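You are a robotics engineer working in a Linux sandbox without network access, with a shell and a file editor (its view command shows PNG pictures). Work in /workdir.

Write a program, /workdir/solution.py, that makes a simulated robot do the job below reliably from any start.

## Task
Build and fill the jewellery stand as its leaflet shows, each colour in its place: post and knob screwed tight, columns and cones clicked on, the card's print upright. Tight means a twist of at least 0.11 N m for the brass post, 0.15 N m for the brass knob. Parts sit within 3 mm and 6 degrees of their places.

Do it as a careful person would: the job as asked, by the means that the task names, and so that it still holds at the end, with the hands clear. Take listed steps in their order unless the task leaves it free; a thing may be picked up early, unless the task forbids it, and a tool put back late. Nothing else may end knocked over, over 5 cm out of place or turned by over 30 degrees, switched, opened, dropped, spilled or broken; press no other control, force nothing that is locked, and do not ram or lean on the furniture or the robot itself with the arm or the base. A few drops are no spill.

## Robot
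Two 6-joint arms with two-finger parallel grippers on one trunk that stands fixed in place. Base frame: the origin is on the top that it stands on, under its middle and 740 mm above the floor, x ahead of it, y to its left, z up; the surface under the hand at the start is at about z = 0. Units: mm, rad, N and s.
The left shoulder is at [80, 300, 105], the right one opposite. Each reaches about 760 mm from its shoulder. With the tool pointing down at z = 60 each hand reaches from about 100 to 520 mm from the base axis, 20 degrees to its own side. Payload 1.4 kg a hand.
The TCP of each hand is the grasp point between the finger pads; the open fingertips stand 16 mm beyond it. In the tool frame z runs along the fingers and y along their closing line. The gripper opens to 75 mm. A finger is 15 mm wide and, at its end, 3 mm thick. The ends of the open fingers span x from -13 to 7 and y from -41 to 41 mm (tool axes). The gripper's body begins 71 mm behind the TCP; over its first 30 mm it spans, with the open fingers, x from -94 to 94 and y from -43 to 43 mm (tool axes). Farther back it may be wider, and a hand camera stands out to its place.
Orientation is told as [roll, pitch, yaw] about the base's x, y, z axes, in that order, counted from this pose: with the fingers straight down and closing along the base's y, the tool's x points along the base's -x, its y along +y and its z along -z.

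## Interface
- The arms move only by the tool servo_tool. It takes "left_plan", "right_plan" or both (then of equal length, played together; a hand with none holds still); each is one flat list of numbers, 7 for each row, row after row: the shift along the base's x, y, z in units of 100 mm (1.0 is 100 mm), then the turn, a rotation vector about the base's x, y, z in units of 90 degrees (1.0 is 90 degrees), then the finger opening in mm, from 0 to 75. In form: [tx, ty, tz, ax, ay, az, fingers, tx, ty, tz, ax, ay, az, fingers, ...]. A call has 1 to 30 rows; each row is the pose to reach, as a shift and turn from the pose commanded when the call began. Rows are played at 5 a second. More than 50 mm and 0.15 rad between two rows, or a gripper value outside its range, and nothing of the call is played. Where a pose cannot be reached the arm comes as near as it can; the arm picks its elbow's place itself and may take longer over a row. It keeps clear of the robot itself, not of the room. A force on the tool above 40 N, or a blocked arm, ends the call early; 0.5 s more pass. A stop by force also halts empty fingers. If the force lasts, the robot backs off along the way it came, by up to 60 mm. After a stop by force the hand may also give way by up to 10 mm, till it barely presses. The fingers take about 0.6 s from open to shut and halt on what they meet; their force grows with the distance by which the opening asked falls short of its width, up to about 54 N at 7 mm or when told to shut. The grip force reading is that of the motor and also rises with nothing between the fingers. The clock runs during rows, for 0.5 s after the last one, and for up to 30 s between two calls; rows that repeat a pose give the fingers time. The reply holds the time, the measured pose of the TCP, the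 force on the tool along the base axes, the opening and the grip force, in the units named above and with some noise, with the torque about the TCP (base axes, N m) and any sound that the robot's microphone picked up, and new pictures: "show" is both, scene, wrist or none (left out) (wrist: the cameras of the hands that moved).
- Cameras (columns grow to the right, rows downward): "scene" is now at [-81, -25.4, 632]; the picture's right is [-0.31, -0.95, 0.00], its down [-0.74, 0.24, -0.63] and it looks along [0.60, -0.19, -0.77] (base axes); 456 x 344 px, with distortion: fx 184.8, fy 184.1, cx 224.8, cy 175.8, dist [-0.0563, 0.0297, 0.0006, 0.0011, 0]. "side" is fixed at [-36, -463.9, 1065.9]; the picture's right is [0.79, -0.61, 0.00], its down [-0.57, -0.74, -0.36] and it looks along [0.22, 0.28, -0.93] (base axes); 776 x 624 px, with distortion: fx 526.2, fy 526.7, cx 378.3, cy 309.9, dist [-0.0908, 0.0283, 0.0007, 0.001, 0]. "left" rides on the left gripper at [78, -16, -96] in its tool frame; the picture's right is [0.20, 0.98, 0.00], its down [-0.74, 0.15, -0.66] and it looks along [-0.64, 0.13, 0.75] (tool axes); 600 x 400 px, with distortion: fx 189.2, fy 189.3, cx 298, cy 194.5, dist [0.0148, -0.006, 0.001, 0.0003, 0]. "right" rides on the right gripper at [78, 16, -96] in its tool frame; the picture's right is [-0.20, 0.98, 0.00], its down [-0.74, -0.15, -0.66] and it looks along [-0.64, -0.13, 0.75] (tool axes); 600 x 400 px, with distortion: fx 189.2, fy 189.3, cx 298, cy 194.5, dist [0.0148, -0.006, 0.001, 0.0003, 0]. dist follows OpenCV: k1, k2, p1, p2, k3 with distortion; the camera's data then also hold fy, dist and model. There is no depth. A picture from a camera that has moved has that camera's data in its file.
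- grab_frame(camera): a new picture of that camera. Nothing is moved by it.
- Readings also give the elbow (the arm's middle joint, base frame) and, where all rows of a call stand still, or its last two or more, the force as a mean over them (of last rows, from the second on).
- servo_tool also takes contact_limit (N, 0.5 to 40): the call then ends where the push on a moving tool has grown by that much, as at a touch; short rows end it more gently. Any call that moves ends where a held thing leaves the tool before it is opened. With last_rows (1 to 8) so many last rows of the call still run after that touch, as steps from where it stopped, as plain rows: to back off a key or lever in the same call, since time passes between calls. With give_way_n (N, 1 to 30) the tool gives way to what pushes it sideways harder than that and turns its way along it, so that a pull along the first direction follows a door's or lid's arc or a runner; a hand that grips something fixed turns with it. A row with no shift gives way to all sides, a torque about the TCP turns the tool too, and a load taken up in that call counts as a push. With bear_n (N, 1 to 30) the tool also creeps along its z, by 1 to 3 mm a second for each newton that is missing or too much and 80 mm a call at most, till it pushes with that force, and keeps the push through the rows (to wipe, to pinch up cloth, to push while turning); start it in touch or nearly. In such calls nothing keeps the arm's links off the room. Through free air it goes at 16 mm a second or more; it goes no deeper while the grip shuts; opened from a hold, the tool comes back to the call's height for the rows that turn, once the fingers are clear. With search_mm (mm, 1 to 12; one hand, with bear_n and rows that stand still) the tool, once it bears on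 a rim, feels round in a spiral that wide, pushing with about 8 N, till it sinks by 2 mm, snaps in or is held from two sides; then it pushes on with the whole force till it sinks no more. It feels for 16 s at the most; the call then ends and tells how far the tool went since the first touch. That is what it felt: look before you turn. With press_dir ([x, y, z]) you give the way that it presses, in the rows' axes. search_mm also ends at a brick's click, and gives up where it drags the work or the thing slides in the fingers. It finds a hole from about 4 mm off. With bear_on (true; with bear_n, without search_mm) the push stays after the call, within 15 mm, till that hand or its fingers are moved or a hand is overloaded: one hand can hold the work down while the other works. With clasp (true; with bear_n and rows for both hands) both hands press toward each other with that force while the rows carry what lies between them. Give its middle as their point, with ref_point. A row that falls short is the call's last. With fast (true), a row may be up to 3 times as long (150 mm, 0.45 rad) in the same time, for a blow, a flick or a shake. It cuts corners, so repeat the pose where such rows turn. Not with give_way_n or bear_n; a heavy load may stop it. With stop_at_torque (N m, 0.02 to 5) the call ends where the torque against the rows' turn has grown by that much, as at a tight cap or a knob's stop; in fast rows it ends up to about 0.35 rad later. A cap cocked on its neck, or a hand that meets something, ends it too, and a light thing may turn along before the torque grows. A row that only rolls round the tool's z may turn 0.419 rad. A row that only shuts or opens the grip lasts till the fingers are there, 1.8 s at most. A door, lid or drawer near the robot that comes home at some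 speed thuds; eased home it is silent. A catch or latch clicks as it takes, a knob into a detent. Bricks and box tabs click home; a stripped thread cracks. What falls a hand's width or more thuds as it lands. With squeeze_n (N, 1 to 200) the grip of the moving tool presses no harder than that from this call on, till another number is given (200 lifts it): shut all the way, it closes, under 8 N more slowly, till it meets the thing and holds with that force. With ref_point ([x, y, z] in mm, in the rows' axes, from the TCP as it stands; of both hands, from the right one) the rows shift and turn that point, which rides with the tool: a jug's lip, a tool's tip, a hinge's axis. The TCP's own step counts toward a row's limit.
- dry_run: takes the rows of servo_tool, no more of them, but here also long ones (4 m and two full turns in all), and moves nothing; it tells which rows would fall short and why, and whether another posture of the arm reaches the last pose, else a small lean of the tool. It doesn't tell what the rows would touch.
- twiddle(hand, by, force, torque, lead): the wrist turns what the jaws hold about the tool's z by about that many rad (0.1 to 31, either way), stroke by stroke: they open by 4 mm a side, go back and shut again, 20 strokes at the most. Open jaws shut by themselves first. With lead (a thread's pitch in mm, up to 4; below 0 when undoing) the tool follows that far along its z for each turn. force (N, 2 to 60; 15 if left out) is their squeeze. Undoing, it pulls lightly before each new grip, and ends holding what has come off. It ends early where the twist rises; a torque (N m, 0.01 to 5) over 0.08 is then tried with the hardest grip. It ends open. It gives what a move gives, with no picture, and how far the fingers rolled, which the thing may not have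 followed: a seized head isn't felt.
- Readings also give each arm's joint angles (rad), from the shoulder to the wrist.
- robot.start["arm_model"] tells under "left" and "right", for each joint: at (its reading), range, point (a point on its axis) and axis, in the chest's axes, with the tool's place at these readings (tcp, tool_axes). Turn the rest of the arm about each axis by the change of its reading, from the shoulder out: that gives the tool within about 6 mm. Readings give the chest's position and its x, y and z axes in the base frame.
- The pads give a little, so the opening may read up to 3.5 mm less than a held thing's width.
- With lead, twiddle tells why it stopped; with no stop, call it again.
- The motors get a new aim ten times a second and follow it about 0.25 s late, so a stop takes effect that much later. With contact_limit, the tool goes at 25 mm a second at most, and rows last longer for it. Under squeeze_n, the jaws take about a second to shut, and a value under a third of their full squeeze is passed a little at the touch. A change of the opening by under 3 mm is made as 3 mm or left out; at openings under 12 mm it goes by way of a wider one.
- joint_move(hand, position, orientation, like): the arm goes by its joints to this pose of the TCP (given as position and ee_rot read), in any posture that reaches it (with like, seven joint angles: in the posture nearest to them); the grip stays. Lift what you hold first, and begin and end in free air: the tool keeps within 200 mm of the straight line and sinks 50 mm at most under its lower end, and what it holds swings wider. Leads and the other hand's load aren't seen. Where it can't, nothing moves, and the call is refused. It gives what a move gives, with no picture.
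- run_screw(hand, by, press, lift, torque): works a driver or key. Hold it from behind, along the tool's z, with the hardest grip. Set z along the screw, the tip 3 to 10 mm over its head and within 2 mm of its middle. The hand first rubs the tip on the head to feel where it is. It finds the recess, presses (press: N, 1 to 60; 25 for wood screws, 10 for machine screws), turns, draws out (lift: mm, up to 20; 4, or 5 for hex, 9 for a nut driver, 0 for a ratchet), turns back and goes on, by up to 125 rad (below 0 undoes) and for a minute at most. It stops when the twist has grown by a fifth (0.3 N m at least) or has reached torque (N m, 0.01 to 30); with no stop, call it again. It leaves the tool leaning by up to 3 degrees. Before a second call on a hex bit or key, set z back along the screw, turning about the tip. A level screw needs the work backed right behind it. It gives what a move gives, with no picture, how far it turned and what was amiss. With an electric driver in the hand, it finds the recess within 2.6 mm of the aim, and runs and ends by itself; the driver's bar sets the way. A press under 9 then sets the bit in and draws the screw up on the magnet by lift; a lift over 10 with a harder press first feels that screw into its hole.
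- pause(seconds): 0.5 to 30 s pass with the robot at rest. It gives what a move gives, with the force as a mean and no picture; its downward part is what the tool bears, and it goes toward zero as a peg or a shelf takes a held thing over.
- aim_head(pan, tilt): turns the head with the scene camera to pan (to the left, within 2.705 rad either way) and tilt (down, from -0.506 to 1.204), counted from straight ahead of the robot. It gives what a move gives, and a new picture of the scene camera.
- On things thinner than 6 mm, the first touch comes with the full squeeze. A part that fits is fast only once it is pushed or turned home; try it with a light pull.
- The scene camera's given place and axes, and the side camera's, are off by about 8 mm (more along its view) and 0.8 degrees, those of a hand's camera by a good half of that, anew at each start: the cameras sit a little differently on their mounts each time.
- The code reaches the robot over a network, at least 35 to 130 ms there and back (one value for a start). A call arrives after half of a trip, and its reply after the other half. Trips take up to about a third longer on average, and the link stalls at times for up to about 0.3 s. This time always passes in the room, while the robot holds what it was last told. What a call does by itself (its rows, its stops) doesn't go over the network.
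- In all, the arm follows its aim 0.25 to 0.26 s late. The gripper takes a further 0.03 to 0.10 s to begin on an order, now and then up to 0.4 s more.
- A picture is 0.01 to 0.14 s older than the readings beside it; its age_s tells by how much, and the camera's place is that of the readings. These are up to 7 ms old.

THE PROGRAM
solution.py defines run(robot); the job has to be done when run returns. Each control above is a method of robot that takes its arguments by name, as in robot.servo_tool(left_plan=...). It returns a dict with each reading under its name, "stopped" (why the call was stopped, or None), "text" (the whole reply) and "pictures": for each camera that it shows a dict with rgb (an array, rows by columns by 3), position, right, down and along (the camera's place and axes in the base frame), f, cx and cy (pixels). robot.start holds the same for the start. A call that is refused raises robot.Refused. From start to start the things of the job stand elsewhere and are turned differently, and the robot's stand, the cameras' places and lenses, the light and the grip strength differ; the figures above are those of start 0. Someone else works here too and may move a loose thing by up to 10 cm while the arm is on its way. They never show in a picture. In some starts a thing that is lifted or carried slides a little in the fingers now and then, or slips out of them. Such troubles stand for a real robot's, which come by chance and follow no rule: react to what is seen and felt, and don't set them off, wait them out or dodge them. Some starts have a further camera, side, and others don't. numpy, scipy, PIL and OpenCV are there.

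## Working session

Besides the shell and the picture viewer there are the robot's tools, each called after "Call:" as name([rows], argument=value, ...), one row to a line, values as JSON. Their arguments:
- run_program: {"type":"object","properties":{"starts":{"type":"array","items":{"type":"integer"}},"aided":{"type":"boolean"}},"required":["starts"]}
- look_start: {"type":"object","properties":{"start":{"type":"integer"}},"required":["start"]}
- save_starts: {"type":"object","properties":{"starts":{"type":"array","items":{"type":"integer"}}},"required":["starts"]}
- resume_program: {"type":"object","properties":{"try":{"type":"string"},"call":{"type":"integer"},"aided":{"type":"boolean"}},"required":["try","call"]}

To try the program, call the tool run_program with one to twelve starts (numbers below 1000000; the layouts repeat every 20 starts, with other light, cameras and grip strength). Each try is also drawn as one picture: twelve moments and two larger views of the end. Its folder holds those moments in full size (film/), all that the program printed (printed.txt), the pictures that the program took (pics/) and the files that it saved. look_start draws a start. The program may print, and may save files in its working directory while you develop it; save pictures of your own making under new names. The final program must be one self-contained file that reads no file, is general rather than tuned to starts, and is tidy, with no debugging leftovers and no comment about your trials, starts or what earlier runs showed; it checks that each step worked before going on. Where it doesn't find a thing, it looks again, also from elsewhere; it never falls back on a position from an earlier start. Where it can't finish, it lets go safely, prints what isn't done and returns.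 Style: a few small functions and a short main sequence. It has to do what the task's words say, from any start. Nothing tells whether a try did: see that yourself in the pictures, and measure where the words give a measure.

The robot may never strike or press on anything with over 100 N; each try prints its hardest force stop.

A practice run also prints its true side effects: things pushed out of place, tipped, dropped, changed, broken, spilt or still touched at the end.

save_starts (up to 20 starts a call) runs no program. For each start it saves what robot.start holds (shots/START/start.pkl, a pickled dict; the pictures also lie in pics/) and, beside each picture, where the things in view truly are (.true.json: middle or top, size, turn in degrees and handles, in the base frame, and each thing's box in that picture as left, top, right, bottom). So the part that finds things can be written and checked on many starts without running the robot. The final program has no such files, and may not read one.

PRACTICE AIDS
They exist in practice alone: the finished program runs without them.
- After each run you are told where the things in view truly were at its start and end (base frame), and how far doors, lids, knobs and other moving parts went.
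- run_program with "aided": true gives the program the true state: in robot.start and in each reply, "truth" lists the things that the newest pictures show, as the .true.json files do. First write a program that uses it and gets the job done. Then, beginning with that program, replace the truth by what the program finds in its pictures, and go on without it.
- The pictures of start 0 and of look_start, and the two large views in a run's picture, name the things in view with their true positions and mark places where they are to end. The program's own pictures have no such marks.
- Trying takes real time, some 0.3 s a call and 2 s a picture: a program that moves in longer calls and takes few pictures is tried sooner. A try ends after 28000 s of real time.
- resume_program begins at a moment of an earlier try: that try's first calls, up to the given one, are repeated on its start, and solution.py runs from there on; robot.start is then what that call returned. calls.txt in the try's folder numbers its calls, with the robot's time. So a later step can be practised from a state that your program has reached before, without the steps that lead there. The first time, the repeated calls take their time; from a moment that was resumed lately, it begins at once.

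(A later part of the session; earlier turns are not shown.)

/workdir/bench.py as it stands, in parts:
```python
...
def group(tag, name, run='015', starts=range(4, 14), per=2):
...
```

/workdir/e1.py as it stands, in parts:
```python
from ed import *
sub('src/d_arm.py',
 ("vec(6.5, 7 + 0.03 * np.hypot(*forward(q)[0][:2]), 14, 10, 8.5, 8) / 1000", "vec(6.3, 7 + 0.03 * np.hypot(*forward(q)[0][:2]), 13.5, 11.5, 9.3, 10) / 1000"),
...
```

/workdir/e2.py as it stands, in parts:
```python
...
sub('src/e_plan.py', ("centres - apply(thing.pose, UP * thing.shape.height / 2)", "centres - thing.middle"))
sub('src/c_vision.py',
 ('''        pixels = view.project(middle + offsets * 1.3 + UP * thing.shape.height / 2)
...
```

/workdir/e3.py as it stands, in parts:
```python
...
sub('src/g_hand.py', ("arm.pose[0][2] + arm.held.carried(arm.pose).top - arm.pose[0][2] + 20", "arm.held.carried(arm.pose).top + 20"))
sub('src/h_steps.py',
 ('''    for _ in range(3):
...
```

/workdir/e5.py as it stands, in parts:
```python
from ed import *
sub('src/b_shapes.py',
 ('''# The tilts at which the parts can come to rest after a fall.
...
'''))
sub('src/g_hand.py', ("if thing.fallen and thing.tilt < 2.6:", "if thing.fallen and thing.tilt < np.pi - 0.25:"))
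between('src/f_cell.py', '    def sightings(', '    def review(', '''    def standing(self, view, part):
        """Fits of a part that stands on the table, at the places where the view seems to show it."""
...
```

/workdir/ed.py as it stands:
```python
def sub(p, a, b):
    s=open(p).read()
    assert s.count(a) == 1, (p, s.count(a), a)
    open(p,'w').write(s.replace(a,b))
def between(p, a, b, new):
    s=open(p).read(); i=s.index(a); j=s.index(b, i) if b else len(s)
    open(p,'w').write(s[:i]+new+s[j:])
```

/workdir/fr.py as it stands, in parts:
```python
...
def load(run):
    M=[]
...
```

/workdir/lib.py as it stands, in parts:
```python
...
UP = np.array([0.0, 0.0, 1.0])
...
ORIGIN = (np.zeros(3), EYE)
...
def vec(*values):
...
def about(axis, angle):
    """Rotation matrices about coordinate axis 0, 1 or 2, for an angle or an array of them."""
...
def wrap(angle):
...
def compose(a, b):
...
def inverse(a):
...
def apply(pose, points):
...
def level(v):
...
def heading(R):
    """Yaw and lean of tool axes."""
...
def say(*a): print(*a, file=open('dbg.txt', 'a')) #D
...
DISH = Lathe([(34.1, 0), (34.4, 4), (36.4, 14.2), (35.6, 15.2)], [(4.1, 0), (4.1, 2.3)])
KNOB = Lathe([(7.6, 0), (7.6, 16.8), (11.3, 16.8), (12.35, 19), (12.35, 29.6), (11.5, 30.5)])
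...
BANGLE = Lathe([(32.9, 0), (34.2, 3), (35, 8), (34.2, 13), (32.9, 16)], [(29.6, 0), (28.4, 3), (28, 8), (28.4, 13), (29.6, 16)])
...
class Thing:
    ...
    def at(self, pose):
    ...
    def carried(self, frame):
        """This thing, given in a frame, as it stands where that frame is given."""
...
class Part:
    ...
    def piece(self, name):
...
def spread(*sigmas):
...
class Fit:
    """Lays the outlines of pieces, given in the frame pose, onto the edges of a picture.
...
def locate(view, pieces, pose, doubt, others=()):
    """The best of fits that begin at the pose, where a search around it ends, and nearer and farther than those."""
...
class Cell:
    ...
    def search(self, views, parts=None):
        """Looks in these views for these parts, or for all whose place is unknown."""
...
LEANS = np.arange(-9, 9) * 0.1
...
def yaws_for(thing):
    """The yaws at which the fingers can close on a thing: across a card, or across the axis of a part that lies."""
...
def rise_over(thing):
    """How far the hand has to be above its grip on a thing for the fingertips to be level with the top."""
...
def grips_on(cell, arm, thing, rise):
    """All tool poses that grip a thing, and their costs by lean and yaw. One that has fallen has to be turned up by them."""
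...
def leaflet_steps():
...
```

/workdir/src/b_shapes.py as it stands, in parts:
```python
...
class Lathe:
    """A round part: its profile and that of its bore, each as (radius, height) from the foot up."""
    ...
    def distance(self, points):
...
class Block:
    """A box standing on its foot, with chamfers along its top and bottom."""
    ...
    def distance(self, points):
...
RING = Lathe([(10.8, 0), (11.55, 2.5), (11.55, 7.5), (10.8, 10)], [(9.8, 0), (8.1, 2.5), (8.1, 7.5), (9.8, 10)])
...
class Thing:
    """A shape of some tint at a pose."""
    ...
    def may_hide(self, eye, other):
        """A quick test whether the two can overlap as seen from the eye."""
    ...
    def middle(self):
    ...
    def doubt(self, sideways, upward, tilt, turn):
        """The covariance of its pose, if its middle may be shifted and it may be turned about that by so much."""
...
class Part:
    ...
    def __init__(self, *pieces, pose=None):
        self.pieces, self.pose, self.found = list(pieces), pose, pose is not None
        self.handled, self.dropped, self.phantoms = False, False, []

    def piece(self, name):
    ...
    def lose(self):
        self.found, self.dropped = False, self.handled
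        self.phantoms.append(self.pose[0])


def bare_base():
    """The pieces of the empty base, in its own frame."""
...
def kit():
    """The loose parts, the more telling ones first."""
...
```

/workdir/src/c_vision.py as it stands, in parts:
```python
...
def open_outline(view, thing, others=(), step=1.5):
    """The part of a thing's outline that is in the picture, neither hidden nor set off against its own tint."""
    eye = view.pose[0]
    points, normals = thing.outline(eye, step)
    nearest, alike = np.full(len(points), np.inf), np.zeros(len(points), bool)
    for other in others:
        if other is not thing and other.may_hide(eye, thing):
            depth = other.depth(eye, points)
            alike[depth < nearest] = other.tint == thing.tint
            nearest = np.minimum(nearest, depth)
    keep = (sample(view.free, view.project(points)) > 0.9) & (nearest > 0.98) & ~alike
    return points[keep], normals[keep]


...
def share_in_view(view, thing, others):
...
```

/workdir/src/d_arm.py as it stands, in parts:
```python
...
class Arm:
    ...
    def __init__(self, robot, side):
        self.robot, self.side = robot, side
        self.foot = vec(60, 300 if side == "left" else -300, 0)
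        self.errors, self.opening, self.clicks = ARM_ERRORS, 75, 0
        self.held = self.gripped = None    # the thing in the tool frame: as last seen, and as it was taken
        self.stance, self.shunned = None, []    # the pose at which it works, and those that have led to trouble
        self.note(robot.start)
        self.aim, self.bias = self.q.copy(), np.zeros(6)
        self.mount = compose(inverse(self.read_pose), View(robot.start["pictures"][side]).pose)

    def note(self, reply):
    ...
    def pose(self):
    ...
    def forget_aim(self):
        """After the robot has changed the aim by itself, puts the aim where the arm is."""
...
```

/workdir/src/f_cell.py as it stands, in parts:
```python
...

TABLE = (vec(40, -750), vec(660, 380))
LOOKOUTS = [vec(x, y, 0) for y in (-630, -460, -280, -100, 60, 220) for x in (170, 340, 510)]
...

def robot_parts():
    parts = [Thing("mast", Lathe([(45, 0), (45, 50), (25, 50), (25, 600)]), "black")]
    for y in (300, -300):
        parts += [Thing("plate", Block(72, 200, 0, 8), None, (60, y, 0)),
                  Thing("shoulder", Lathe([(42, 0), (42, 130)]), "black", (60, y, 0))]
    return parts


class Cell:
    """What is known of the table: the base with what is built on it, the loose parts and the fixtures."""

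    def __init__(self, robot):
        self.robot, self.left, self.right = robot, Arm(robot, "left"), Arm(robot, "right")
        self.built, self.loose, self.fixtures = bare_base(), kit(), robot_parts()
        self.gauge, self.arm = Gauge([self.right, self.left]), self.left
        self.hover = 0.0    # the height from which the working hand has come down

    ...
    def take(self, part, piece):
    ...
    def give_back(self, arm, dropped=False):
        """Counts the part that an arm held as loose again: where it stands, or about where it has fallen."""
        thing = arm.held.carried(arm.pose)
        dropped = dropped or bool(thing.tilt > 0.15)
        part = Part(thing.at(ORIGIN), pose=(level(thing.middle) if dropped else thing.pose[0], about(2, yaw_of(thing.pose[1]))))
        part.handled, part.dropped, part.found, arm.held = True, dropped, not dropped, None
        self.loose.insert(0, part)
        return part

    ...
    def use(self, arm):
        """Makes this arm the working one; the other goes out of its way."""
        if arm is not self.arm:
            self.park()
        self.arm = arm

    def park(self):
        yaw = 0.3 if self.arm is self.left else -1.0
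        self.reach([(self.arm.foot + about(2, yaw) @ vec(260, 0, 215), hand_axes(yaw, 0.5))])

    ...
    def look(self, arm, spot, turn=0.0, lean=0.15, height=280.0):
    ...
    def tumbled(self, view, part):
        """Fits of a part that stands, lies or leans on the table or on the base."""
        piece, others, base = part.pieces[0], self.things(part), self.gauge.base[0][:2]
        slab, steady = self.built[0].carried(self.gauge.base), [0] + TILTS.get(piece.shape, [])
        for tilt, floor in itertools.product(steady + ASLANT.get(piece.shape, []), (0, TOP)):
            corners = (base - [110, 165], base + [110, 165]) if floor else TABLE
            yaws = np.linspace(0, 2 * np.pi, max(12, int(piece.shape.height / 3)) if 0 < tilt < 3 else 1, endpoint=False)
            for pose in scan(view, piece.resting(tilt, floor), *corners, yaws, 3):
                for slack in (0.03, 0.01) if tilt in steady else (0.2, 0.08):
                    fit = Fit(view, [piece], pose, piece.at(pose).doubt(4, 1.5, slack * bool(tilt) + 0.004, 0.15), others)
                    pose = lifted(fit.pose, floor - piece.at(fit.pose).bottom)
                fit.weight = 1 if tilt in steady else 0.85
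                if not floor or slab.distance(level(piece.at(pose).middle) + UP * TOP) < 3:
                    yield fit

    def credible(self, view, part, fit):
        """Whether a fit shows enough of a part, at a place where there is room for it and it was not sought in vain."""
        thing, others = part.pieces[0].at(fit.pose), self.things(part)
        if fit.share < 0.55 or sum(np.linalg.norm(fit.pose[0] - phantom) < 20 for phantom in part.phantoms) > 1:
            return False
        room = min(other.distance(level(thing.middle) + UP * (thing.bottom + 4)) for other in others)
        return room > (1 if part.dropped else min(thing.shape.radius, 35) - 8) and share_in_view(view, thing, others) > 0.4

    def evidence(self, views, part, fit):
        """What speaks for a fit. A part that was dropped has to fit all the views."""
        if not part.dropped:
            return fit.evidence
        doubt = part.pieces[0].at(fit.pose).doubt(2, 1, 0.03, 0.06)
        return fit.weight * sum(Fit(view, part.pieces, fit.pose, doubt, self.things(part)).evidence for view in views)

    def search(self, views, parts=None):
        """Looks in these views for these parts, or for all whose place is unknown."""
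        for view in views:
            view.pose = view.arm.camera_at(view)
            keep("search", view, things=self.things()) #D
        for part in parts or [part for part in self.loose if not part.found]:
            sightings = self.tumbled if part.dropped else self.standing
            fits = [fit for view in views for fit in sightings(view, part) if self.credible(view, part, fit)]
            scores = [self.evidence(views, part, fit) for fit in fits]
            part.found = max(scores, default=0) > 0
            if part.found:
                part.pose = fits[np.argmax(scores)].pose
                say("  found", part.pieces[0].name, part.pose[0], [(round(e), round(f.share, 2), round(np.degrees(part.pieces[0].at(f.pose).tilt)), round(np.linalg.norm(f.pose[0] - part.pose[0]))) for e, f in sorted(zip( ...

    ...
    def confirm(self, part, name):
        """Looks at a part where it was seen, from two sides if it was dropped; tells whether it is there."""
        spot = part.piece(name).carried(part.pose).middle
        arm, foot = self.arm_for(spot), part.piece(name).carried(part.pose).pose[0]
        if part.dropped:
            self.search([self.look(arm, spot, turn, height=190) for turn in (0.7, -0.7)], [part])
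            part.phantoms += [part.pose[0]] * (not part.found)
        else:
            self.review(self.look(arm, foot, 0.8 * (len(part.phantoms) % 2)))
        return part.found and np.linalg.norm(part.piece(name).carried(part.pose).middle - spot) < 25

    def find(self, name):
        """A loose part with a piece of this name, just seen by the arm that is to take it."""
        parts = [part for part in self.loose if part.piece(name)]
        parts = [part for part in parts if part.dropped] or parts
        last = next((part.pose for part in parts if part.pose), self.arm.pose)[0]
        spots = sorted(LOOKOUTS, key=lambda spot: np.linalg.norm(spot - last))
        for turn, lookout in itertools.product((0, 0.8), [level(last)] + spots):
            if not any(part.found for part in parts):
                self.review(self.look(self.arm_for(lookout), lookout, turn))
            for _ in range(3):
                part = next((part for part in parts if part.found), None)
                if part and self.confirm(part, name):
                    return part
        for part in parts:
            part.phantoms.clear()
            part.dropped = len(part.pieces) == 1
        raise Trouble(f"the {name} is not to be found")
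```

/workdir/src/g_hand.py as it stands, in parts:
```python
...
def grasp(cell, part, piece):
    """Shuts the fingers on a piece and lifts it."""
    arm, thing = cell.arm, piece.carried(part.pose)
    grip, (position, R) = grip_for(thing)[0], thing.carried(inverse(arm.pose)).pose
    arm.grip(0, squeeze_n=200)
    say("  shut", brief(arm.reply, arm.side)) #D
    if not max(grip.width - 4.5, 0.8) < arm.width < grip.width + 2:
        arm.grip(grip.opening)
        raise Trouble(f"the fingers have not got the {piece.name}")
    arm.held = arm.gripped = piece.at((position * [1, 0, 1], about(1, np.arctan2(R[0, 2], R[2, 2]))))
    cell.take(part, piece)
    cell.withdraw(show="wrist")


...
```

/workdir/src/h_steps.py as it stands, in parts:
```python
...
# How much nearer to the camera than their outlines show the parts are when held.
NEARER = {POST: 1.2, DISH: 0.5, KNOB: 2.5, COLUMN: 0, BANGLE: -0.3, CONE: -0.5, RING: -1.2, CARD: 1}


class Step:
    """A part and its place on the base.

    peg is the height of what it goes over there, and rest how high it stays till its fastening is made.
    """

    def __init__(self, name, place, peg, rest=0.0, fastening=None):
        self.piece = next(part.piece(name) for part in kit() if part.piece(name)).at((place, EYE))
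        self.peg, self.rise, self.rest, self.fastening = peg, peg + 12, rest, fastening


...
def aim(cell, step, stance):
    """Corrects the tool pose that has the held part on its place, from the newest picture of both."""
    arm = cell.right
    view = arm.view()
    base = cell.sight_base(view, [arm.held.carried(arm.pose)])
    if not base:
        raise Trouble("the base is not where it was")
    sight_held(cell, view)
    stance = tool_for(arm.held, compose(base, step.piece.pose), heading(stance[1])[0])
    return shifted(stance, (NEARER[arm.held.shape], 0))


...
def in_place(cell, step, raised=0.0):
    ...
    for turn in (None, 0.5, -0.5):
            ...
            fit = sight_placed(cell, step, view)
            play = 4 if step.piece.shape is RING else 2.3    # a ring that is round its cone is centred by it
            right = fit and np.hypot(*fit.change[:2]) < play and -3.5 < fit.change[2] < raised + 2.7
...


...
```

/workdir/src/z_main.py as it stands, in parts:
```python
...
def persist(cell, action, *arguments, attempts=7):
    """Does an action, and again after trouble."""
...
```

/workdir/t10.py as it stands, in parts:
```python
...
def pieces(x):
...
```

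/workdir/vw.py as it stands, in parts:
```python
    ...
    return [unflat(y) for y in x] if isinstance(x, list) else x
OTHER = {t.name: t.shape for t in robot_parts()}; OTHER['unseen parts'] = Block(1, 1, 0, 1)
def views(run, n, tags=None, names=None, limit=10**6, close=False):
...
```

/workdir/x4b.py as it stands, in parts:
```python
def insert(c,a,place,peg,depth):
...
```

View /workdir/v/m.png

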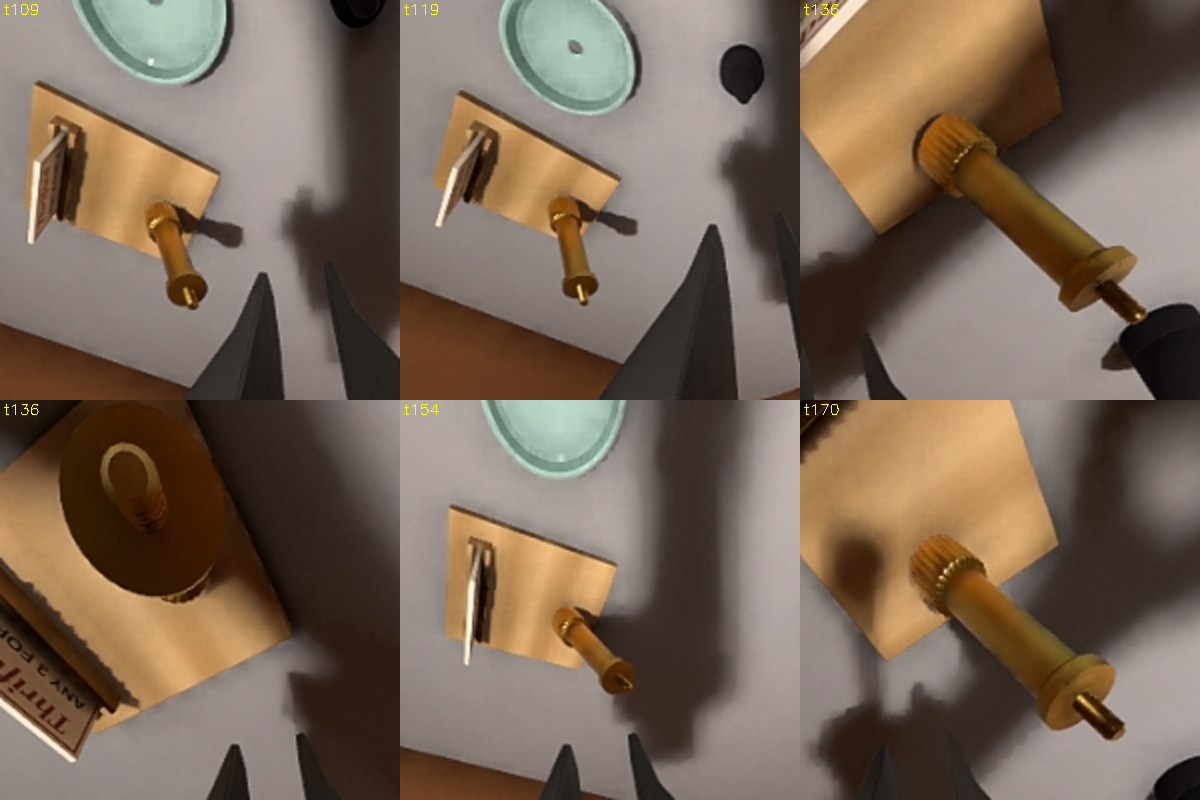

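```bash
cd /workdir; sed -n '/^pick post/,/^DROPPED/p' runs/020_start30/dbg.txt | head -14 | cut -c1-200;  sed -n '/^pick column right/,/^DROPPED/p' runs/020_start34/dbg.txt | tail -7 | cut -c1-200; sed -n '/^DROPPED/,/^put/p' runs/020_start34/dbg.txt | grep "found\|^[a-zA-Z]" | cut -c1-150; sed -n '/^pick post right \[ 277/,/^pick dish/p' runs/020_start30/dbg.txt | grep "^[a-zA-Z]\|found" | cut -c1-150
```

```text
pick post right [ 282.4 -633.9    6.5] tilt 0.01 cost 0.0 t87
  reach 0 lack 0 [ 282.1 -633.4   96.9] yaw -1.05 lean 0.20 top 137
  sight holder [130 131 107] [249 175 138] [ -1.3  -0.3   2.9 -14.2   1.7  11.5]
  sight holder [143 129 107] [248 173 138] [-1.1  1.2 -0.  -6.4 -2.5 -0.1]
  settled 0 [1.  0.4 0.7] [ 1.2 -6.5 -1.5 -0.4  4.2  1.2]
  settled 0 [-0.5  0.8 -1.3] [ 1.2 -6.5 -1.5 -0.4  4.2  1.2]
  down [ 1.1 -0.   1.1] t94 F[3.1, -4.8, 1.8] M[0.07, -0.03, 0.03] w50.0 f0 
  shut t96 F[3.7, -4.8, 1.6] M[0.04, 0.04, 0.03] w20.8 f55 
  held [106] [130] [-0.1 -0.7 -0.8  4.7  1.6 -0.7]  [105] [ 0.6 -0.6 -1.6  5.5 -2.9 -0.8] w 20.8
put post t97
  reach 0 lack 0 [ 348.8 -233.9  106.3] yaw 0.26 lean 0.19 top 182
  STOP t99 F[0.2, -0.3, -0.2] M[-0.03, 0.01, 0.0] w0.0 f41 stopped in row 5 (right hand): the held thing left the tool; the commanded pose is now the measured one
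TROUBLE Trouble('stopped in row 5 (right hand): the held thing left the tool; the commanded pose is now the measured one') t100
DROPPED post [ 355.1 -530.2  192.6]
  engaged [-0.1  0.9 -2.7]
  gauge slab True 233 294 [-0.6 -2.1 -0.5 -7.2  1.7  0.8]
  reach 0 lack 2 [ 248.9 -358.5  110.9] yaw 0.32 lean 0.30 top 110
  gauge slab True 717 861 [-3.1 -1.2 -0.6 -6.9  5.9  4.4]
  rails 1.6098838 0.0
  reach 0 lack 0 [ 200.5 -518.8  215. ] yaw -1.00 lean 0.50 top 213
END [] t1789 cpu 144
DROPPED column [ 499.1 -465.1  240.6]
  found column [ 496.6 -568.    -0.5] [(78, 1.0, 0, 0), (78, 1.0, 0, 0), (77, 0.88, 177, 82), (75, 0.86, 178, 82), (31, 0.59, 82, 38), (30, 0.65, 97, 
  found column [ 495.2 -568.2    0.1] [(257, 1.0, 1, 0), (257, 1.0, 0, 3), (180, 0.74, 178, 80), (179, 0.73, 177, 79), (178, 0.8, 177, 80), (-41, 0.57
pick column right [ 495.2 -568.2    0.1] tilt 0.01 cost 3.0 t696
put column t732
pick post right [ 277.3 -629.2   19.2] tilt 1.67 cost 2.4 t1225
aside post right [ 140. -570.    0.] gap 47 lean -0.96 left 0.00
  found post [ 142.3 -572.4    1. ] [(110, 0.94, 1, 0)]
pick post right [ 142.3 -572.4    1. ] tilt 0.02 cost 0.0 t1293
put post t1334
tighten post 0 34 t1352
pick dish right [ 224.7 -525.2   -1.8] tilt 0.01 cost 0.0 t1528
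```

```bash
cd /workdir; python3 an2.py 020; grep -h "placed .* bangle" runs/020_start{24,34,33,35}/dbg.txt | sed 's/  */ /g' | cut -c1-90 | head -40; for s in 24 34 30 35 36 33 22 25 28 31; do sed -n '1,/^pick/p' runs/020_start$s/dbg.txt | grep found | sed 's/.*\] \[(//; s/,.*//' | sort -n | head -3 | tr '\n' ' '; echo; done
```

```text
red 10 mean [ 0.6  1.4  0.3 -0.2  0.2 -0.1  0.2] sd [1.2 1.  0.3 1.1 1.  0.6 0.7]
blue 13 mean [ 0.  -0.1  0.4 -1.3  0.7  0.  -0.1] sd [1.2 0.8 0.6 0.7 0.8 0.6 0.7]
yellow 10 mean [-0.5  2.5  0.5  1.2 -0.2  0.2  0.1] sd [0.6 0.8 0.5 0.9 0.7 0.2 0.6]
white 10 mean [-0.4  1.   0.3  0.5 -0.3 -0.1 -0.2] sd [1.7 1.3 0.7 0.9 0.7 0.6 0.8]
green 14 mean [-2.2  1.3 -0.5 -1.9 -0.1  0.1 -0.3] sd [2.6 1.1 0.4 2.8 0.9 0.5 0.6]
purple 10 mean [-0.8  1.6 -0.   0.5  0.3  0.3  0.2] sd [0.5 0.8 0.6 0.9 0.6 0.4 0.6]
fwd [-0.1  0.6  1.2] 1.402363555992368
fwd vs second [-1.3  0.7  0.8] 1.5240630364786119
fwd vs both [-1.   0.6  0.8  0.8] 1.0031584943596938
lat [0.1 0.2 0.7] 0.708650692489359 0.8863262462775378
 placed red bangle [155] [219] [ -0.7 -1.3 -0.1 -1.9 -11.1 0.1]
 placed blue bangle [176] [208] [-2.9 1. -0.3 1. 9.1 -0. ]
 placed blue bangle [126] [168] [-3.4 1.4 -0.2 -3.2 -5.2 0.1]
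 placed blue bangle [90] [166] [-2.6 1.7 -0.3 4.6 3.5 0.1]
 placed blue bangle [112] [164] [-3.1 1. -0.3 -5.6 -4.8 0. ]
 placed blue bangle [130] [176] [-3.1 1. -0. -8.5 -0.5 0.1]
 placed blue bangle [117] [184] [-3.1 1.5 -0.1 8.8 6.7 -0. ]
 placed blue bangle [177] [214] [-1. -0.4 -0.5 5.8 7.6 -0.1]
 placed yellow bangle [168] [220] [ 0.2 -0.5 0.1 0.2 -21.6 -0.1]
 placed white bangle [152] [164] [ 0.3 -2.1 -0. -5.1 11.4 -0.1]
 placed green bangle [122] [203] [ 0.6 2.5 -0.1 -1.5 0.2 -0. ]
 placed green bangle [137] [183] [-0. 2.3 -0.3 -1.4 -0.3 -0. ]
 placed green bangle [98] [181] [ 1.1 2.7 0.1 -0.3 4.3 0.1]
 placed green bangle [78] [88] [ 1.4 2.3 -0. -1. -1.8 0. ]
 placed green bangle [142] [175] [ 0.7 2.7 -0.1 10.6 -0.7 -0.1]
 placed green bangle [103] [178] [ 1.9 2.2 -0.1 -12.6 -8.7 0.1]
 placed green bangle [110] [217] [ 1.5 -0.6 -0.1 -4.3 -5. 0.2]
 placed purple bangle [191] [216] [ 1.1 1.1 -0.5 -3.4 13.4 0. ]
 placed red bangle [172] [207] [ 0.4 0.1 -0.5 -16.5 -5.7 0.1]
 placed blue bangle [187] [217] [-1.1 -0.5 -0.4 4.5 6.1 -0.1]
 placed yellow bangle [146] [209] [ -1.5 1.9 -0.1 4.2 -12.4 -0.1]
 placed yellow bangle [62] [112] [-0.7 2.3 0.3 4.5 -2. -0. ]
 placed yellow bangle [148] [181] [-1.7 1.6 0.3 4.9 4. -0. ]
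 placed yellow bangle [74] [154] [-1.6 1.5 0. -4.2 -0.6 0. ]
 placed white bangle [146] [163] [ 0.5 -0. 0.2 -8.7 9.8 -0.1]
 placed green bangle [124] [209] [-0.6 0.1 -0.1 -2.8 0.3 -0. ]
 placed purple bangle [175] [202] [-0. 0.4 -0. 14.3 11.8 -0.1]
 placed red bangle [181] [209] [ 1.6 -1.1 -0.9 -13.3 -10.7 0.1]
 placed blue bangle [185] [215] [-1. -0.7 -0.5 -3.4 15.9 -0.1]
 placed yellow bangle [143] [208] [ -0.6 2.1 -0.1 11.7 -21.7 0.2]
 placed white bangle [139] [150] [-0.3 0.2 0.2 -6.9 10.9 -0.1]
 placed green bangle [155] [219] [ 1.6 -0.4 -0.3 -4. -7.1 0.2]
 placed purple bangle [200] [219] [ 0.5 0.4 -0.5 -12.8 10.3 -0.2]
 placed red bangle [181] [214] [ 1.2 -0.9 -0.8 -8.1 -10.8 0.1]
 placed blue bangle [193] [218] [ -2.5 0. -0.4 -12.6 13.1 -0. ]
 placed blue bangle [135] [178] [-3. 0.4 -0.2 -3.9 -7.7 -0. ]
 placed blue bangle [148] [183] [-2.8 0.5 -0.5 -6. 4.1 -0. ]
 placed blue bangle [153] [165] [-2.3 -0.2 -0.4 -7.4 -3.8 0. ]
 placed blue bangle [122] [179] [-2.8 0.4 -0.2 -3.6 -9.8 0. ]
 placed blue bangle [157] [184] [-2.8 0.4 -0.4 -6.5 5.8 0. ]
14 16 38 
12 18 40 
15 18 19 
15 16 25 
16 20 23 
15 16 40 
14 16 16 
17 18 28 
15 20 20 
15 16 22 
```

```bash
cd /workdir; cat > an4.py <<'EOF'
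from vw import *
import re
num=lambda s:[float(x) for x in re.findall(r'-?\d+\.?\d*',s)]
S={s.piece.name:s for s in leaflet_steps()}
rows=[]
for n in map(int,sys.argv[2:]):
    L=open(f'runs/{sys.argv[1]}_start{n}/dbg.txt').read().split('\n')
    V=views(sys.argv[1],n,['held'],'bangle')
    for i,l in enumerate(L):
        if l.startswith('put '): name=l.split()[1]+' bangle'
        if l.startswith('  laid'): tl=float(re.search(r' t(\d+)',l).group(1))
        if l.startswith('  second'):
            felt,yaw=num(l)[3:5]
            c=next(num(x)[:3] for x in L[i:] if x.startswith('  centred'))
            p=next((num(x) for x in L[i:] if x.startswith('  placed')),None)
            v=next((v for v in V if v.t>=tl-.5),None)
            if not p or v is None: continue
            slab=next(t for t in v.k['others'] if t.name=='slab'); b0=slab.pose
            built=[t.carried(inverse(b0)) for t in v.k['others'] if t.name in('slab','slot','peg','post','column')]
            built=[t for t in built if abs(t.pose[0][:2]).max()<150 and (t.pose[0][2]>10 or t.name=='slab')]
            old=Fit(v,v.k['pieces'],v.k['pose'],v.k['doubt'],v.k['others']); held=v.k['pieces'][0].carried(old.pose)
            cover=[t for t in v.k['others'] if t.shape in (BANGLE,DISH,KNOB)]
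            base=Fit(v,built,b0,spread(1.2,1.2,1.2,.004,.004,.004),cover+[held]).pose
            place=compose(base,S[name].piece.pose)
            o=apply(inverse(place),held.pose[0]); out=[]
            for z in (3,):
                f=locate(v,[held.at(ORIGIN)],(place[0]+UP*z,held.pose[1]),spread(3,3,.4,.01,.01,.02),[t.carried(base) for t in built]+cover)
                out.append(apply(inverse(place),f.pose[0]))
            R=about(2,yaw).T
            rows.append((name,felt,o[2],*(R@(out[0]-o))[:2],*(R@vec(*p[2:4],0))[:2],*(R@base[1].T@vec(*c))[:2],f.matched[0],f.open[0]))
A=np.array([r[1:] for r in rows]); pickle.dump(rows,open('v/an4.pkl','wb'))
for nm in 'red blue yellow white green purple'.split():
    B=np.array([r[1:] for r in rows if r[0].startswith(nm)]); e=B[:,4:6]-B[:,6:8]-B[:,2:4]
    print(nm,len(B),'mean',B.mean(0),'old err',(B[:,4:6]-B[:,6:8]).mean(0),(B[:,4:6]-B[:,6:8]).std(0),'new err',e.mean(0),e.std(0))
e=A[:,4:6]-A[:,6:8]-A[:,2:4]; print('old',(A[:,4:6]-A[:,6:8]).std(0),'new',e.mean(0),e.std(0))
EOF
python3 an4.py 020 24 34 35 36 33 22 25 28 31
```

```text
red 9 mean [ 0.5  2.8  0.1 -0.2 -0.2  0.1  0.1  0.  65.  85.6] old err [-0.3  0. ] [0.9 0.6] new err [-0.4  0.3] [1.  0.7]
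blue 11 mean [  0.3   3.4   0.3  -0.   -1.2   0.7  -0.   -0.1  81.9 109.7] old err [-1.2  0.8] [0.5 0.6] new err [-1.5  0.8] [0.9 0.7]
yellow 10 mean [-0.5  3.   0.3 -0.2  1.2 -0.2  0.3  0.  63.4 88.6] old err [ 1.  -0.2] [0.8 0.7] new err [0.6 0. ] [1.6 0.5]
white 9 mean [-0.3  2.3 -0.2  0.1  0.3 -0.4 -0.2 -0.3 83.4 97. ] old err [ 0.6 -0.1] [0.2 0.6] new err [ 0.8 -0.2] [0.4 0.6]
green 10 mean [-0.6  3.4  0.4  0.  -0.2 -0.3  0.2 -0.3 62.  99.9] old err [-0.4 -0. ] [0.8 0.5] new err [-0.8 -0. ] [1.  0.6]
purple 9 mean [-0.7  3.1  0.2  0.   0.4  0.2  0.3  0.2 77.4 98.9] old err [0.1 0. ] [0.7 0.7] new err [-0.1 -0. ] [1.3 0.7]
old [1.  0.7] new [-0.3  0.2] [1.4 0.7]
```

```bash
cd /workdir; cp -r src src_020; cat > p1.py <<'EOF'
from ed import *
# a stop of one arm resets the other's aim too
sub('src/f_cell.py', '''        """Makes this arm the working one; the other goes out of its way."""
        if arm is not self.arm:
            self.park()
''', '''        """Makes this arm the working one. The other, whose stops have reset both aims, goes out of its way."""
        if arm is not self.arm:
            self.park()
            arm.note(self.arm.reply)
            arm.forget_aim()
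''')
sub('src/f_cell.py', "yaw = 0.3 if self.arm is self.left else -1.0", "yaw = 0.2 if self.arm is self.left else -1.0")
# the table's bounds
sub('src/f_cell.py', "TABLE = (vec(40, -750), vec(660, 380))", "TABLE = (vec(0, -800), vec(660, 360))")
between('src/f_cell.py', "def robot_parts():", "class Cell:", '''def surroundings():
    """The robot's own parts, and what lies beyond the table's sides."""
    things = [Thing("mast", Lathe([(45, 0), (45, 50), (25, 50), (25, 600)]), "black")]
    for y in (300, -300):
        things += [Thing("plate", Block(72, 200, 0, 4), None, (60, y, 0)),
                   Thing("shoulder", Lathe([(42, 0), (42, 130)]), "black", (60, y, 0))]
    return things + [Thing("room", Block(900, 100, 0, 600), None, (400, y, 0)) for y in (495, -930)]


''')
sub('src/f_cell.py', "bare_base(), kit(), robot_parts()", "bare_base(), kit(), surroundings()")
sub('src/c_vision.py', "if other is not thing and other.may_hide(eye, thing):", "if other is not thing and other.tint and other.may_hide(eye, thing):")
between('src/f_cell.py', "    def credible(self", "    def evidence(self", '''    def credible(self, view, part, fit):
        """Whether a fit shows enough of a part, at a place where there is room for it and it was not sought in vain."""
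        thing, others = part.pieces[0].at(fit.pose), self.things(part)
        if fit.share < 0.55 or sum(np.linalg.norm(fit.pose[0] - phantom) < 20 for phantom in part.phantoms) > 1:
            return False
        if (np.clip(thing.middle[:2], *TABLE) != thing.middle[:2]).any():
            return False
        room = min(other.distance(level(thing.middle) + UP * (thing.bottom + 4)) for other in others if other.tint)
        return room > (1 if part.dropped else min(thing.shape.radius, 35) - 8) and share_in_view(view, thing, others) > 0.4

''')
sub('src/f_cell.py', "part.found = max(scores, default=0) > 0\n", "part.found = max(scores, default=0) > 0.5 * np.sqrt(part.pieces[0].shape.radius * part.pieces[0].shape.height)\n")
# where it was taken from
sub('src/b_shapes.py', '''        self.handled, self.dropped, self.phantoms = False, False, []
''', '''        self.dropped, self.phantoms = False, []
        self.origin = None    # the pose from which it was last taken
''')
sub('src/b_shapes.py', "self.found, self.dropped = False, self.handled", "self.found, self.dropped = False, self.dropped or bool(self.origin)")
sub('src/d_arm.py', '''        self.stance, self.shunned''', '''        self.origin = None    # the pose from which that was taken
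        self.stance, self.shunned''')
sub('src/g_hand.py', "    cell.take(part, piece)\n", "    arm.origin = thing.pose\n    cell.take(part, piece)\n")
sub('src/f_cell.py', "part.handled, part.dropped, part.found, arm.held = True, dropped, not dropped, None", "part.origin, part.dropped, part.found, arm.held = arm.origin, dropped, not dropped, None")
sub('src/f_cell.py', '''        """Fits of a part that stands, lies or leans on the table or on the base."""
''', '''        """Fits of a part where it was before, and where it may stand, lie or lean on the table or on the base."""
''')
sub('src/f_cell.py', '''        for tilt, floor in itertools.product(steady''', '''        for pose in filter(None, (part.origin, part.pose)):
            fit = locate(view, [piece], pose, piece.at(pose).doubt(4, 1.5, 0.03 * piece.at(pose).fallen + 0.004, 0.08), others)
            fit.weight = 1 if min(abs(piece.at(pose).tilt - tilt) for tilt in steady) < 0.15 else 0.85
            yield fit
        for tilt, floor in itertools.product(steady''')
sub('src/f_cell.py', "self.search([self.look(arm, spot, turn, height=190) for turn in (0.7, -0.7)], [part])",
    "height = 160 + part.pieces[0].shape.height\n            self.search([self.look(arm, spot, turn, height=height) for turn in (0.7, -0.7)], [part])")
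sub('src/f_cell.py', '''        spots = sorted(LOOKOUTS, key=lambda spot: np.linalg.norm(spot - last))
        for turn, lookout in itertools.product((0, 0.8), [level(last)] + spots):''', '''        spots = [level(part.origin[0]) for part in parts if part.dropped and part.origin] + [level(last)]
        spots += sorted(LOOKOUTS, key=lambda spot: np.linalg.norm(spot - last))
        for turn, lookout in itertools.product((0, 0.8), spots):''')
# bangles
between('src/h_steps.py', "NEARER = {", "\n\n\nclass Step", '''NEARER = {"post": 1.2, "dish": 0.5, "knob": 2.5, "blue bangle": 0.9, "yellow bangle": -1.2, "white bangle": -0.8,
          "cone": -0.5, "gold ring": -1.2, "pink ring": -1.2, "teal ring": -1.2, "card": 1}''')
sub('src/h_steps.py', "NEARER[arm.held.shape]", "NEARER.get(arm.held.name, 0)")
sub('src/h_steps.py', "is RING else 2.3 ", "is RING else 2.1 ")
EOF
python3 p1.py; sed -i 's/for t in robot_parts()/for t in surroundings()/' vw.py; grep -n "handled\|robot_parts" src/*.py
cat > x10.py <<'EOF'
import os, traceback
def run(robot):
    cell = Cell(robot); S = {s.piece.name: s for s in leaflet_steps()}
    dry = robot.dry_run
    class R:
        def __getattr__(s, k): return getattr(robot, k)
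        def dry_run(s, **k):
            r = dry(**k)
            if "short" in r["text"]: say("    dry", r["text"][:170].replace("\n", " "))
            return r
    cell.right.robot = R()
    old = Cell.way_to
    def way_to(self, stance, rise, force):
        w = old(self, stance, rise, force)
        if w[1] > 8: say("   way yaw %.2f lean %.2f" % heading(stance[1]), w[1])
        return w
    Cell.way_to = way_to
    try:
        persist(cell, Cell.survey, attempts=2)
        cones = [p for p in cell.loose if p.piece("cone")]
        near = min(cones, key=lambda p: np.linalg.norm(p.pose[0] - cell.right.foot))
        cell.loose.remove(near); cell.loose.insert(0, near)
        for name in ["cone", "yellow bangle"]:
            try:
                persist(cell, fetch, S[name], attempts=3)
                say("GOT", name, "t%.0f" % cell.arm.reply["time"])
                persist(cell, set_aside, attempts=1)
            except Trouble as t:
                say("FAILED", name, t); persist(cell, finish, attempts=2)
    except Exception: say("CRASH", traceback.format_exc()[-900:])
    say("END", "t%.0f" % cell.arm.reply["time"], "cpu %.0f" % __import__("time").process_time())
EOF
cat src/z_main.py x10.py > x7.py; ./build.sh x7.py
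```

```text
(no output)
```

Call:
run_program(starts=[30], aided=true)

```text
start 30: the program ran to its end; ended at 206 s after 593 calls; force stops 0; side effects: none; picture: runs/021_start30/film.png
truly, at the start (base frame, mm): marble base middle [296.0, -236.0, 19.0], turned -86.0 degrees; red bangle middle [450.0, -35.0, 8.0], turned -176.0 degrees; yellow bangle middle [129.0, -128.0, 8.0], turned -171.0 degrees; green bangle middle [339.0, 106.0, 8.0], turned -171.0 degrees; blue bangle middle [180.0, 87.0, 8.0], turned 157.0 degrees; white bangle middle [505.0, 83.0, 8.0], turned 178.0 degrees; purple bangle middle [287.0, -26.0, 8.0], turned -173.0 degrees; gold ring middle [388.0, 232.0, 5.0], turned 176.0 degrees; pink ring middle [422.0, 92.0, 5.0], turned 157.0 degrees; teal ring middle [182.0, 193.0, 5.0], turned -169.0 degrees; trinket dish middle [215.0, -522.0, 8.0], turned -175.0 degrees; price card middle [208.0, -640.0, 31.0], turned -80.0 degrees; bangle column middle [439.0, -426.0, 41.0], turned -88.0 degrees; bangle column middle [491.0, -517.0, 41.0], turned -80.0 degrees; ring cone middle [116.0, -368.0, 22.0], turned -126.0 degrees; ring cone middle [291.0, -456.0, 22.0], turned -81.0 degrees
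truly, at the end (base frame, mm): marble base middle [296.0, -236.0, 19.0], turned -86.0 degrees; red bangle middle [450.0, -35.0, 8.0], turned -176.0 degrees; yellow bangle middle [141.0, -33.0, 8.0], turned -141.0 degrees; green bangle middle [339.0, 106.0, 8.0], turned -171.0 degrees; blue bangle middle [180.0, 87.0, 8.0], turned 157.0 degrees; white bangle middle [505.0, 83.0, 8.0], turned 178.0 degrees; purple bangle middle [287.0, -26.0, 8.0], turned -173.0 degrees; gold ring middle [388.0, 232.0, 5.0], turned 176.0 degrees; pink ring middle [422.0, 92.0, 5.0], turned 157.0 degrees; teal ring middle [182.0, 193.0, 5.0], turned -169.0 degrees; trinket dish middle [215.0, -522.0, 8.0], turned -175.0 degrees; price card middle [208.0, -640.0, 31.0], turned -80.0 degrees; bangle column middle [439.0, -426.0, 41.0], turned -88.0 degrees; bangle column middle [491.0, -517.0, 41.0], turned -80.0 degrees; ring cone middle [116.0, -368.0, 22.0], turned -126.0 degrees; ring cone middle [291.0, -456.0, 22.0], turned -81.0 degrees
```

```bash
cd /workdir; sed -n '/^pick cone/,/TROUBLE/p' runs/021_start30/dbg.txt | head -400 > v/a.txt; head -14 v/a.txt | cut -c1-200; grep -c way v/a.txt; sed -n '1,/TROUBLE/p' v/a.txt | grep "way" | awk '{print $5}' | sort -n | uniq -c | tr '\n' ' '; echo; sed -n '1,/TROUBLE/p' v/a.txt | grep dry | sed 's/[0-9.]\+/N/g' | cut -c1-130| sort | uniq -c | sort -rn | head -5; grep "^[a-zA-Z]" runs/021_start30/dbg.txt | cut -c1-150
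```

```text
pick cone right [ 127.7 -369.     0.4] tilt 0.00 cost 1.2 t90
    dry right hand would fall short: row 13, 14, 15, 16, 17, 18, 19, 20, 21, 22, 23, 24, 25, 26, 27, 28, 29, 30 (row 13: the arm would meet the robot's body; short by 3.0 mm and 
    dry right hand would fall short: row 13, 14, 15, 16, 17, 18, 19, 20, 21, 22, 23, 24, 25, 26, 27, 28, 29, 30 (row 13: the arm would meet the robot's body; short by 3.0 mm and 
   way yaw -1.57 lean 0.10 100
    dry right hand would fall short: row 9, 10, 11, 12, 13, 14, 15, 16, 17, 18, 19, 20, 21, 22, 23, 24, 25, 26, 27, 28, 29, 30 (row 9: the arm would meet the robot's body; short 
    dry right hand would fall short: row 9, 10, 11, 12, 13, 14, 15, 16, 17, 18, 19, 20, 21, 22, 23, 24, 25, 26, 27, 28, 29, 30 (row 9: the arm would meet the robot's body; short 
   way yaw -1.83 lean 0.10 100
    dry right hand would fall short: row 12, 13, 14, 15, 16, 17, 18, 19, 20, 21, 22, 23, 24, 25, 26, 27, 28, 29, 30 (row 12: the arm would meet the robot's body; short by 3.0 mm 
    dry right hand would fall short: row 12, 13, 14, 15, 16, 17, 18, 19, 20, 21, 22, 23, 24, 25, 26, 27, 28, 29, 30 (row 12: the arm would meet the robot's body; short by 3.0 mm 
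   way yaw -1.57 lean 0.20 100
    dry right hand would fall short: row 15, 16, 17, 18, 19, 20, 21, 22, 23, 24, 25, 26, 27, 28, 29, 30 (row 15: the arm would meet the robot's body; short by 4.0 mm and 0.052 ra
    dry right hand would fall short: row 15, 16, 17, 18, 19, 20, 21, 22, 23, 24, 25, 26, 27, 28, 29, 30 (row 15: the arm would meet the robot's body; short by 4.0 mm and 0.052 ra
   way yaw -1.57 lean 0.00 100
    dry right hand would fall short: row 2, 3, 4, 5, 6, 7, 8, 9, 10, 11, 12, 13, 14, 15, 16, 17, 18, 19, 20, 21, 22, 23, 24, 25, 26, 27, 28, 29, 30 (row 2: the arm would meet the
133
      2 -0.90       4 -0.80       6 -0.70      11 -0.60      11 -0.50      15 -0.40      13 -0.30      10 -0.20      10 -0.10       9 0.00       1 no       9 0.10       9 0.20       7 0.30       4 0.40 
     54     dry right hand would fall short: row N, N, N, N, N, N, N, N, N, N, N, N, N, N, N, N, N, N, N, N, N, N, N, N, N, N, N, N, N (ro
     30     dry right hand would fall short: row N, N, N, N, N, N, N, N, N, N, N, N, N, N, N, N, N, N, N, N, N, N, N, N, N, N, N, N, N, N 
     18     dry right hand would fall short: row N, N, N, N, N, N, N, N, N, N, N, N, N, N, N, N, N, N, N, N, N, N, N, N, N, N (row N: the 
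     17     dry right hand would fall short: row N (row N: the arm would meet the robot's body; short by N mm and N rad; no clear posture 
     16     dry right hand would fall short: row N, N, N, N, N, N, N, N, N, N, N, N, N, N, N, N, N, N, N, N, N, N, N, N, N, N, N (row N: t
pick cone right [ 127.7 -369.     0.4] tilt 0.00 cost 1.2 t90
TROUBLE Trouble('the arm finds no way') t90
pick cone right [ 127.  -367.9    0.5] tilt 0.00 cost 1.2 t114
TROUBLE Trouble('the arm finds no way') t114
pick cone right [ 474.9 -350.8    0. ] tilt 0.00 cost 0.7 t141
GOT cone t153
aside cone right [ 140. -570.    0.] gap 48 lean 0.21 left 0.00
pick yellow bangle right [ 144.5 -125.3    0.2] tilt 0.00 cost 0.0 t173
GOT yellow bangle t194
aside yellow bangle right [155. -30.   0.] gap 52 lean 0.19 left 0.00
END t206 cpu 46
```

```bash
cd /workdir; sed -n '1,/TROUBLE/p' v/a.txt | python3 -c "
import sys,re
rows=[];cur=[]
for l in sys.stdin:
    if 'dry' in l:
        r=re.search(r'row ([\d, ]+)',l).group(1); r=[int(x) for x in re.findall(r'\d+',r)]; cur.append('%d-%d'%(r[0],r[-1]))
    elif ' way yaw' in l:
        a=l.split(); rows.append((float(a[4]),float(a[2]),cur[-1] if cur else 'route')); cur=[]
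import itertools
for lean,g in itertools.groupby(sorted(rows),key=lambda r:r[0]): print(lean,' '.join('%.1f:%s'%r[1:] for r in g))
"; grep -m3 "row 30 (\|row 29, 30 (" v/a.txt | cut -c1-220; grep -B3 "^pick cone" runs/021_start30/dbg.txt | head -4 | cut -c1-150; grep "found cone\|found knob" runs/021_start30/dbg.txt | cut -c1-60
```

```text
-0.9 -2.6:27-30 1.1:1-30
-0.8 -2.6:27-30 -2.4:6-30 -2.1:8-30 1.1:1-30
-0.7 -2.6:27-30 -2.4:6-30 -2.1:9-30 -1.8:30-30 -1.6:30-30 1.1:1-30
-0.6 -2.6:4-30 -2.4:5-30 -2.1:7-30 -1.8:10-30 -1.6:22-30 -0.8:30-30 -0.0:3-30 0.3:2-30 0.5:2-30 0.8:2-30 1.1:2-30
-0.5 -2.6:4-30 -2.4:5-30 -2.1:7-30 -1.8:10-30 -1.6:22-30 -0.8:30-30 -0.0:3-30 0.3:2-30 0.5:2-30 0.8:2-30 1.1:1-30
-0.4 -2.6:4-30 -2.4:5-30 -2.1:7-30 -1.8:10-30 -1.6:21-30 -1.3:30-30 -1.1:30-30 -0.8:11-30 -0.5:5-30 -0.3:3-30 -0.0:2-30 0.3:2-30 0.5:2-30 0.8:2-30 1.1:1-30
-0.3 -2.6:4-30 -2.4:5-30 -2.1:7-30 -1.8:10-30 -1.6:19-30 -1.3:30-30 -1.1:30-30 -0.8:9-30 -0.0:3-30 0.3:2-30 0.5:2-30 0.8:2-30 1.1:1-30
-0.2 -2.6:27-30 -2.4:5-30 -2.1:7-30 -1.8:10-30 -1.6:17-30 -1.3:30-30 0.3:2-30 0.5:2-30 0.8:2-30 1.1:1-30
-0.1 -2.6:4-30 -2.4:5-30 -2.1:7-30 -1.8:10-30 -1.6:16-30 -1.3:30-30 0.3:2-30 0.5:2-30 0.8:1-30 1.1:1-30
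0.0 -2.6:4-30 -2.4:5-30 -2.1:6-30 -1.8:9-30 -1.6:15-30 0.3:2-30 0.5:2-30 0.8:1-30 1.1:1-30
0.1 -2.6:4-30 -2.4:5-30 -2.1:6-30 -1.8:9-30 -1.6:13-30 0.3:2-30 0.5:2-30 0.8:1-30 1.1:1-30
0.2 -2.6:4-30 -2.4:27-30 -2.1:6-30 -1.8:8-30 -1.6:12-30 0.3:2-30 0.5:2-30 0.8:1-30 1.1:1-30
0.3 -2.4:27-30 -2.1:6-30 -1.8:8-30 -1.6:11-30 0.3:2-30 0.5:1-30 0.8:1-30
0.4 -2.1:26-30 -1.8:7-30 0.3:2-30 0.5:1-30
    dry right hand would fall short: row 29, 30 (row 29: the arm would meet the robot's body; short by 6.0 mm and 0.0 rad; no clear posture reaches the last pose from here)
    dry right hand would fall short: row 30 (row 30: the arm would meet the robot's body; short by 40.0 mm and 0.0 rad; no clear posture reaches the last pose from here)
    dry right hand would fall short: row 29, 30 (row 29: the arm would meet the robot's body; short by 4.0 mm and 0.0 rad; no clear posture reaches the last pose from here)
    dry right hand would fall short: row 28, 29, 30 (row 28: the arm would meet the robot's body; short by 5.0 mm and 0.0 rad; no clear posture reache
   way yaw -0.78 lean 0.02 100
  reach 1 lack 0 [ 116.7 -378.5  111.7] yaw -1.08 lean 0.02 top 139
pick cone right [ 127.7 -369.     0.4] tilt 0.00 cost 1.2 t90
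  found cone [ 473.9 -349.2    0.1] [(50, 0.99, 0, 0), (50, 
  found cone [ 304.6 -456.2    0.2] [(47, 0.96, 0, 0), (47, 
  found cone [ 129.8 -368.7    0.3] [(44, 0.97, 0, 0), (43, 
  found knob [ 180.1 -422.8   -0.2] [(40, 0.96, 0, 0), (38, 
```

```bash
cd /workdir; cat > t20.py <<'EOF'
from vw import *
import pickle
V=views('020',30,['search']); v=V[-1]; print(v.t,[(t.name,t.pose[0].round(0)) for t in v.k['things'] if t.name not in('peg','slot','mast','plate','shoulder') and np.linalg.norm(t.pose[0][:2]-[127,-368])<260])
class Rb: start=pickle.load(open('shots/10/start.pkl','rb'))
cell=Cell(Rb()); cell.fixtures=[t for t in v.k['things'] if t.name!='plate']+[t for t in surroundings() if t.name=='plate']; cell.loose=[]
cone=min((t for t in cell.fixtures if t.name=='cone'),key=lambda t:np.linalg.norm(t.pose[0]-cell.right.foot))
poses,costs=grips_on(cell,cell.right,cone,rise_over(cone)+10)
Y=wrap(yaws_for(cone)); k=np.argsort(Y); k=k[(Y[k]>-2.2)&(Y[k]<.3)]
print('     ',Y[k]); 
for l,c in zip(LEANS,costs): print('%.1f'%l,np.minimum(c[k],999).round(0))
EOF
python3 t20.py | head -14
```

```text
3200.3 [('slab', array([ 308., -237.,    0.])), ('post', array([ 348., -234.,   18.])), ('dish', array([ 348., -234.,  108.])), ('knob', array([ 348., -234.,  111.])), ('column', array([ 349., -335.,   18.])), ('blue bangle', array([ 349., -335.,   18.])), ('white bangle', array([ 349., -335.,   34.])), ('purple bangle', array([ 349., -335.,   50.])), ('cone', array([ 255., -185.,   18.])), ('cone', array([ 126., -368.,    4.]))]
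      [-2.1 -1.8 -1.6 -1.3 -1.  -0.8 -0.5 -0.3  0.   0.3]
-0.9 [107. 108. 109. 109. 110. 110. 227. 230. 227. 229.]
-0.8 [  6.   6. 107. 107. 107. 107. 227. 229. 127. 127.]
-0.7 [  4.   5.   5.   5.   5.   5. 117. 117. 116. 116.]
-0.6 [3. 3. 3. 3. 4. 4. 6. 6. 6. 5.]
-0.5 [3. 3. 2. 2. 2. 2. 2. 2. 2. 2.]
-0.4 [2. 2. 2. 2. 2. 2. 3. 3. 3. 2.]
-0.3 [2. 2. 2. 2. 4. 7. 9. 9. 7. 3.]
-0.2 [  2.   2.   1.   4. 112. 116. 116. 116. 113.   5.]
-0.1 [  1.   1.   1.   9. 125. 126. 126. 126. 121.   5.]
0.0 [  2.   1.   1. 115. 141. 141. 141. 141. 128.   4.]
0.1 [  3.   2.   1. 115. 156. 156. 156. 156. 125.   2.]
0.2 [  4.   4.   2. 113. 155. 155. 156. 156. 117.   4.]
```

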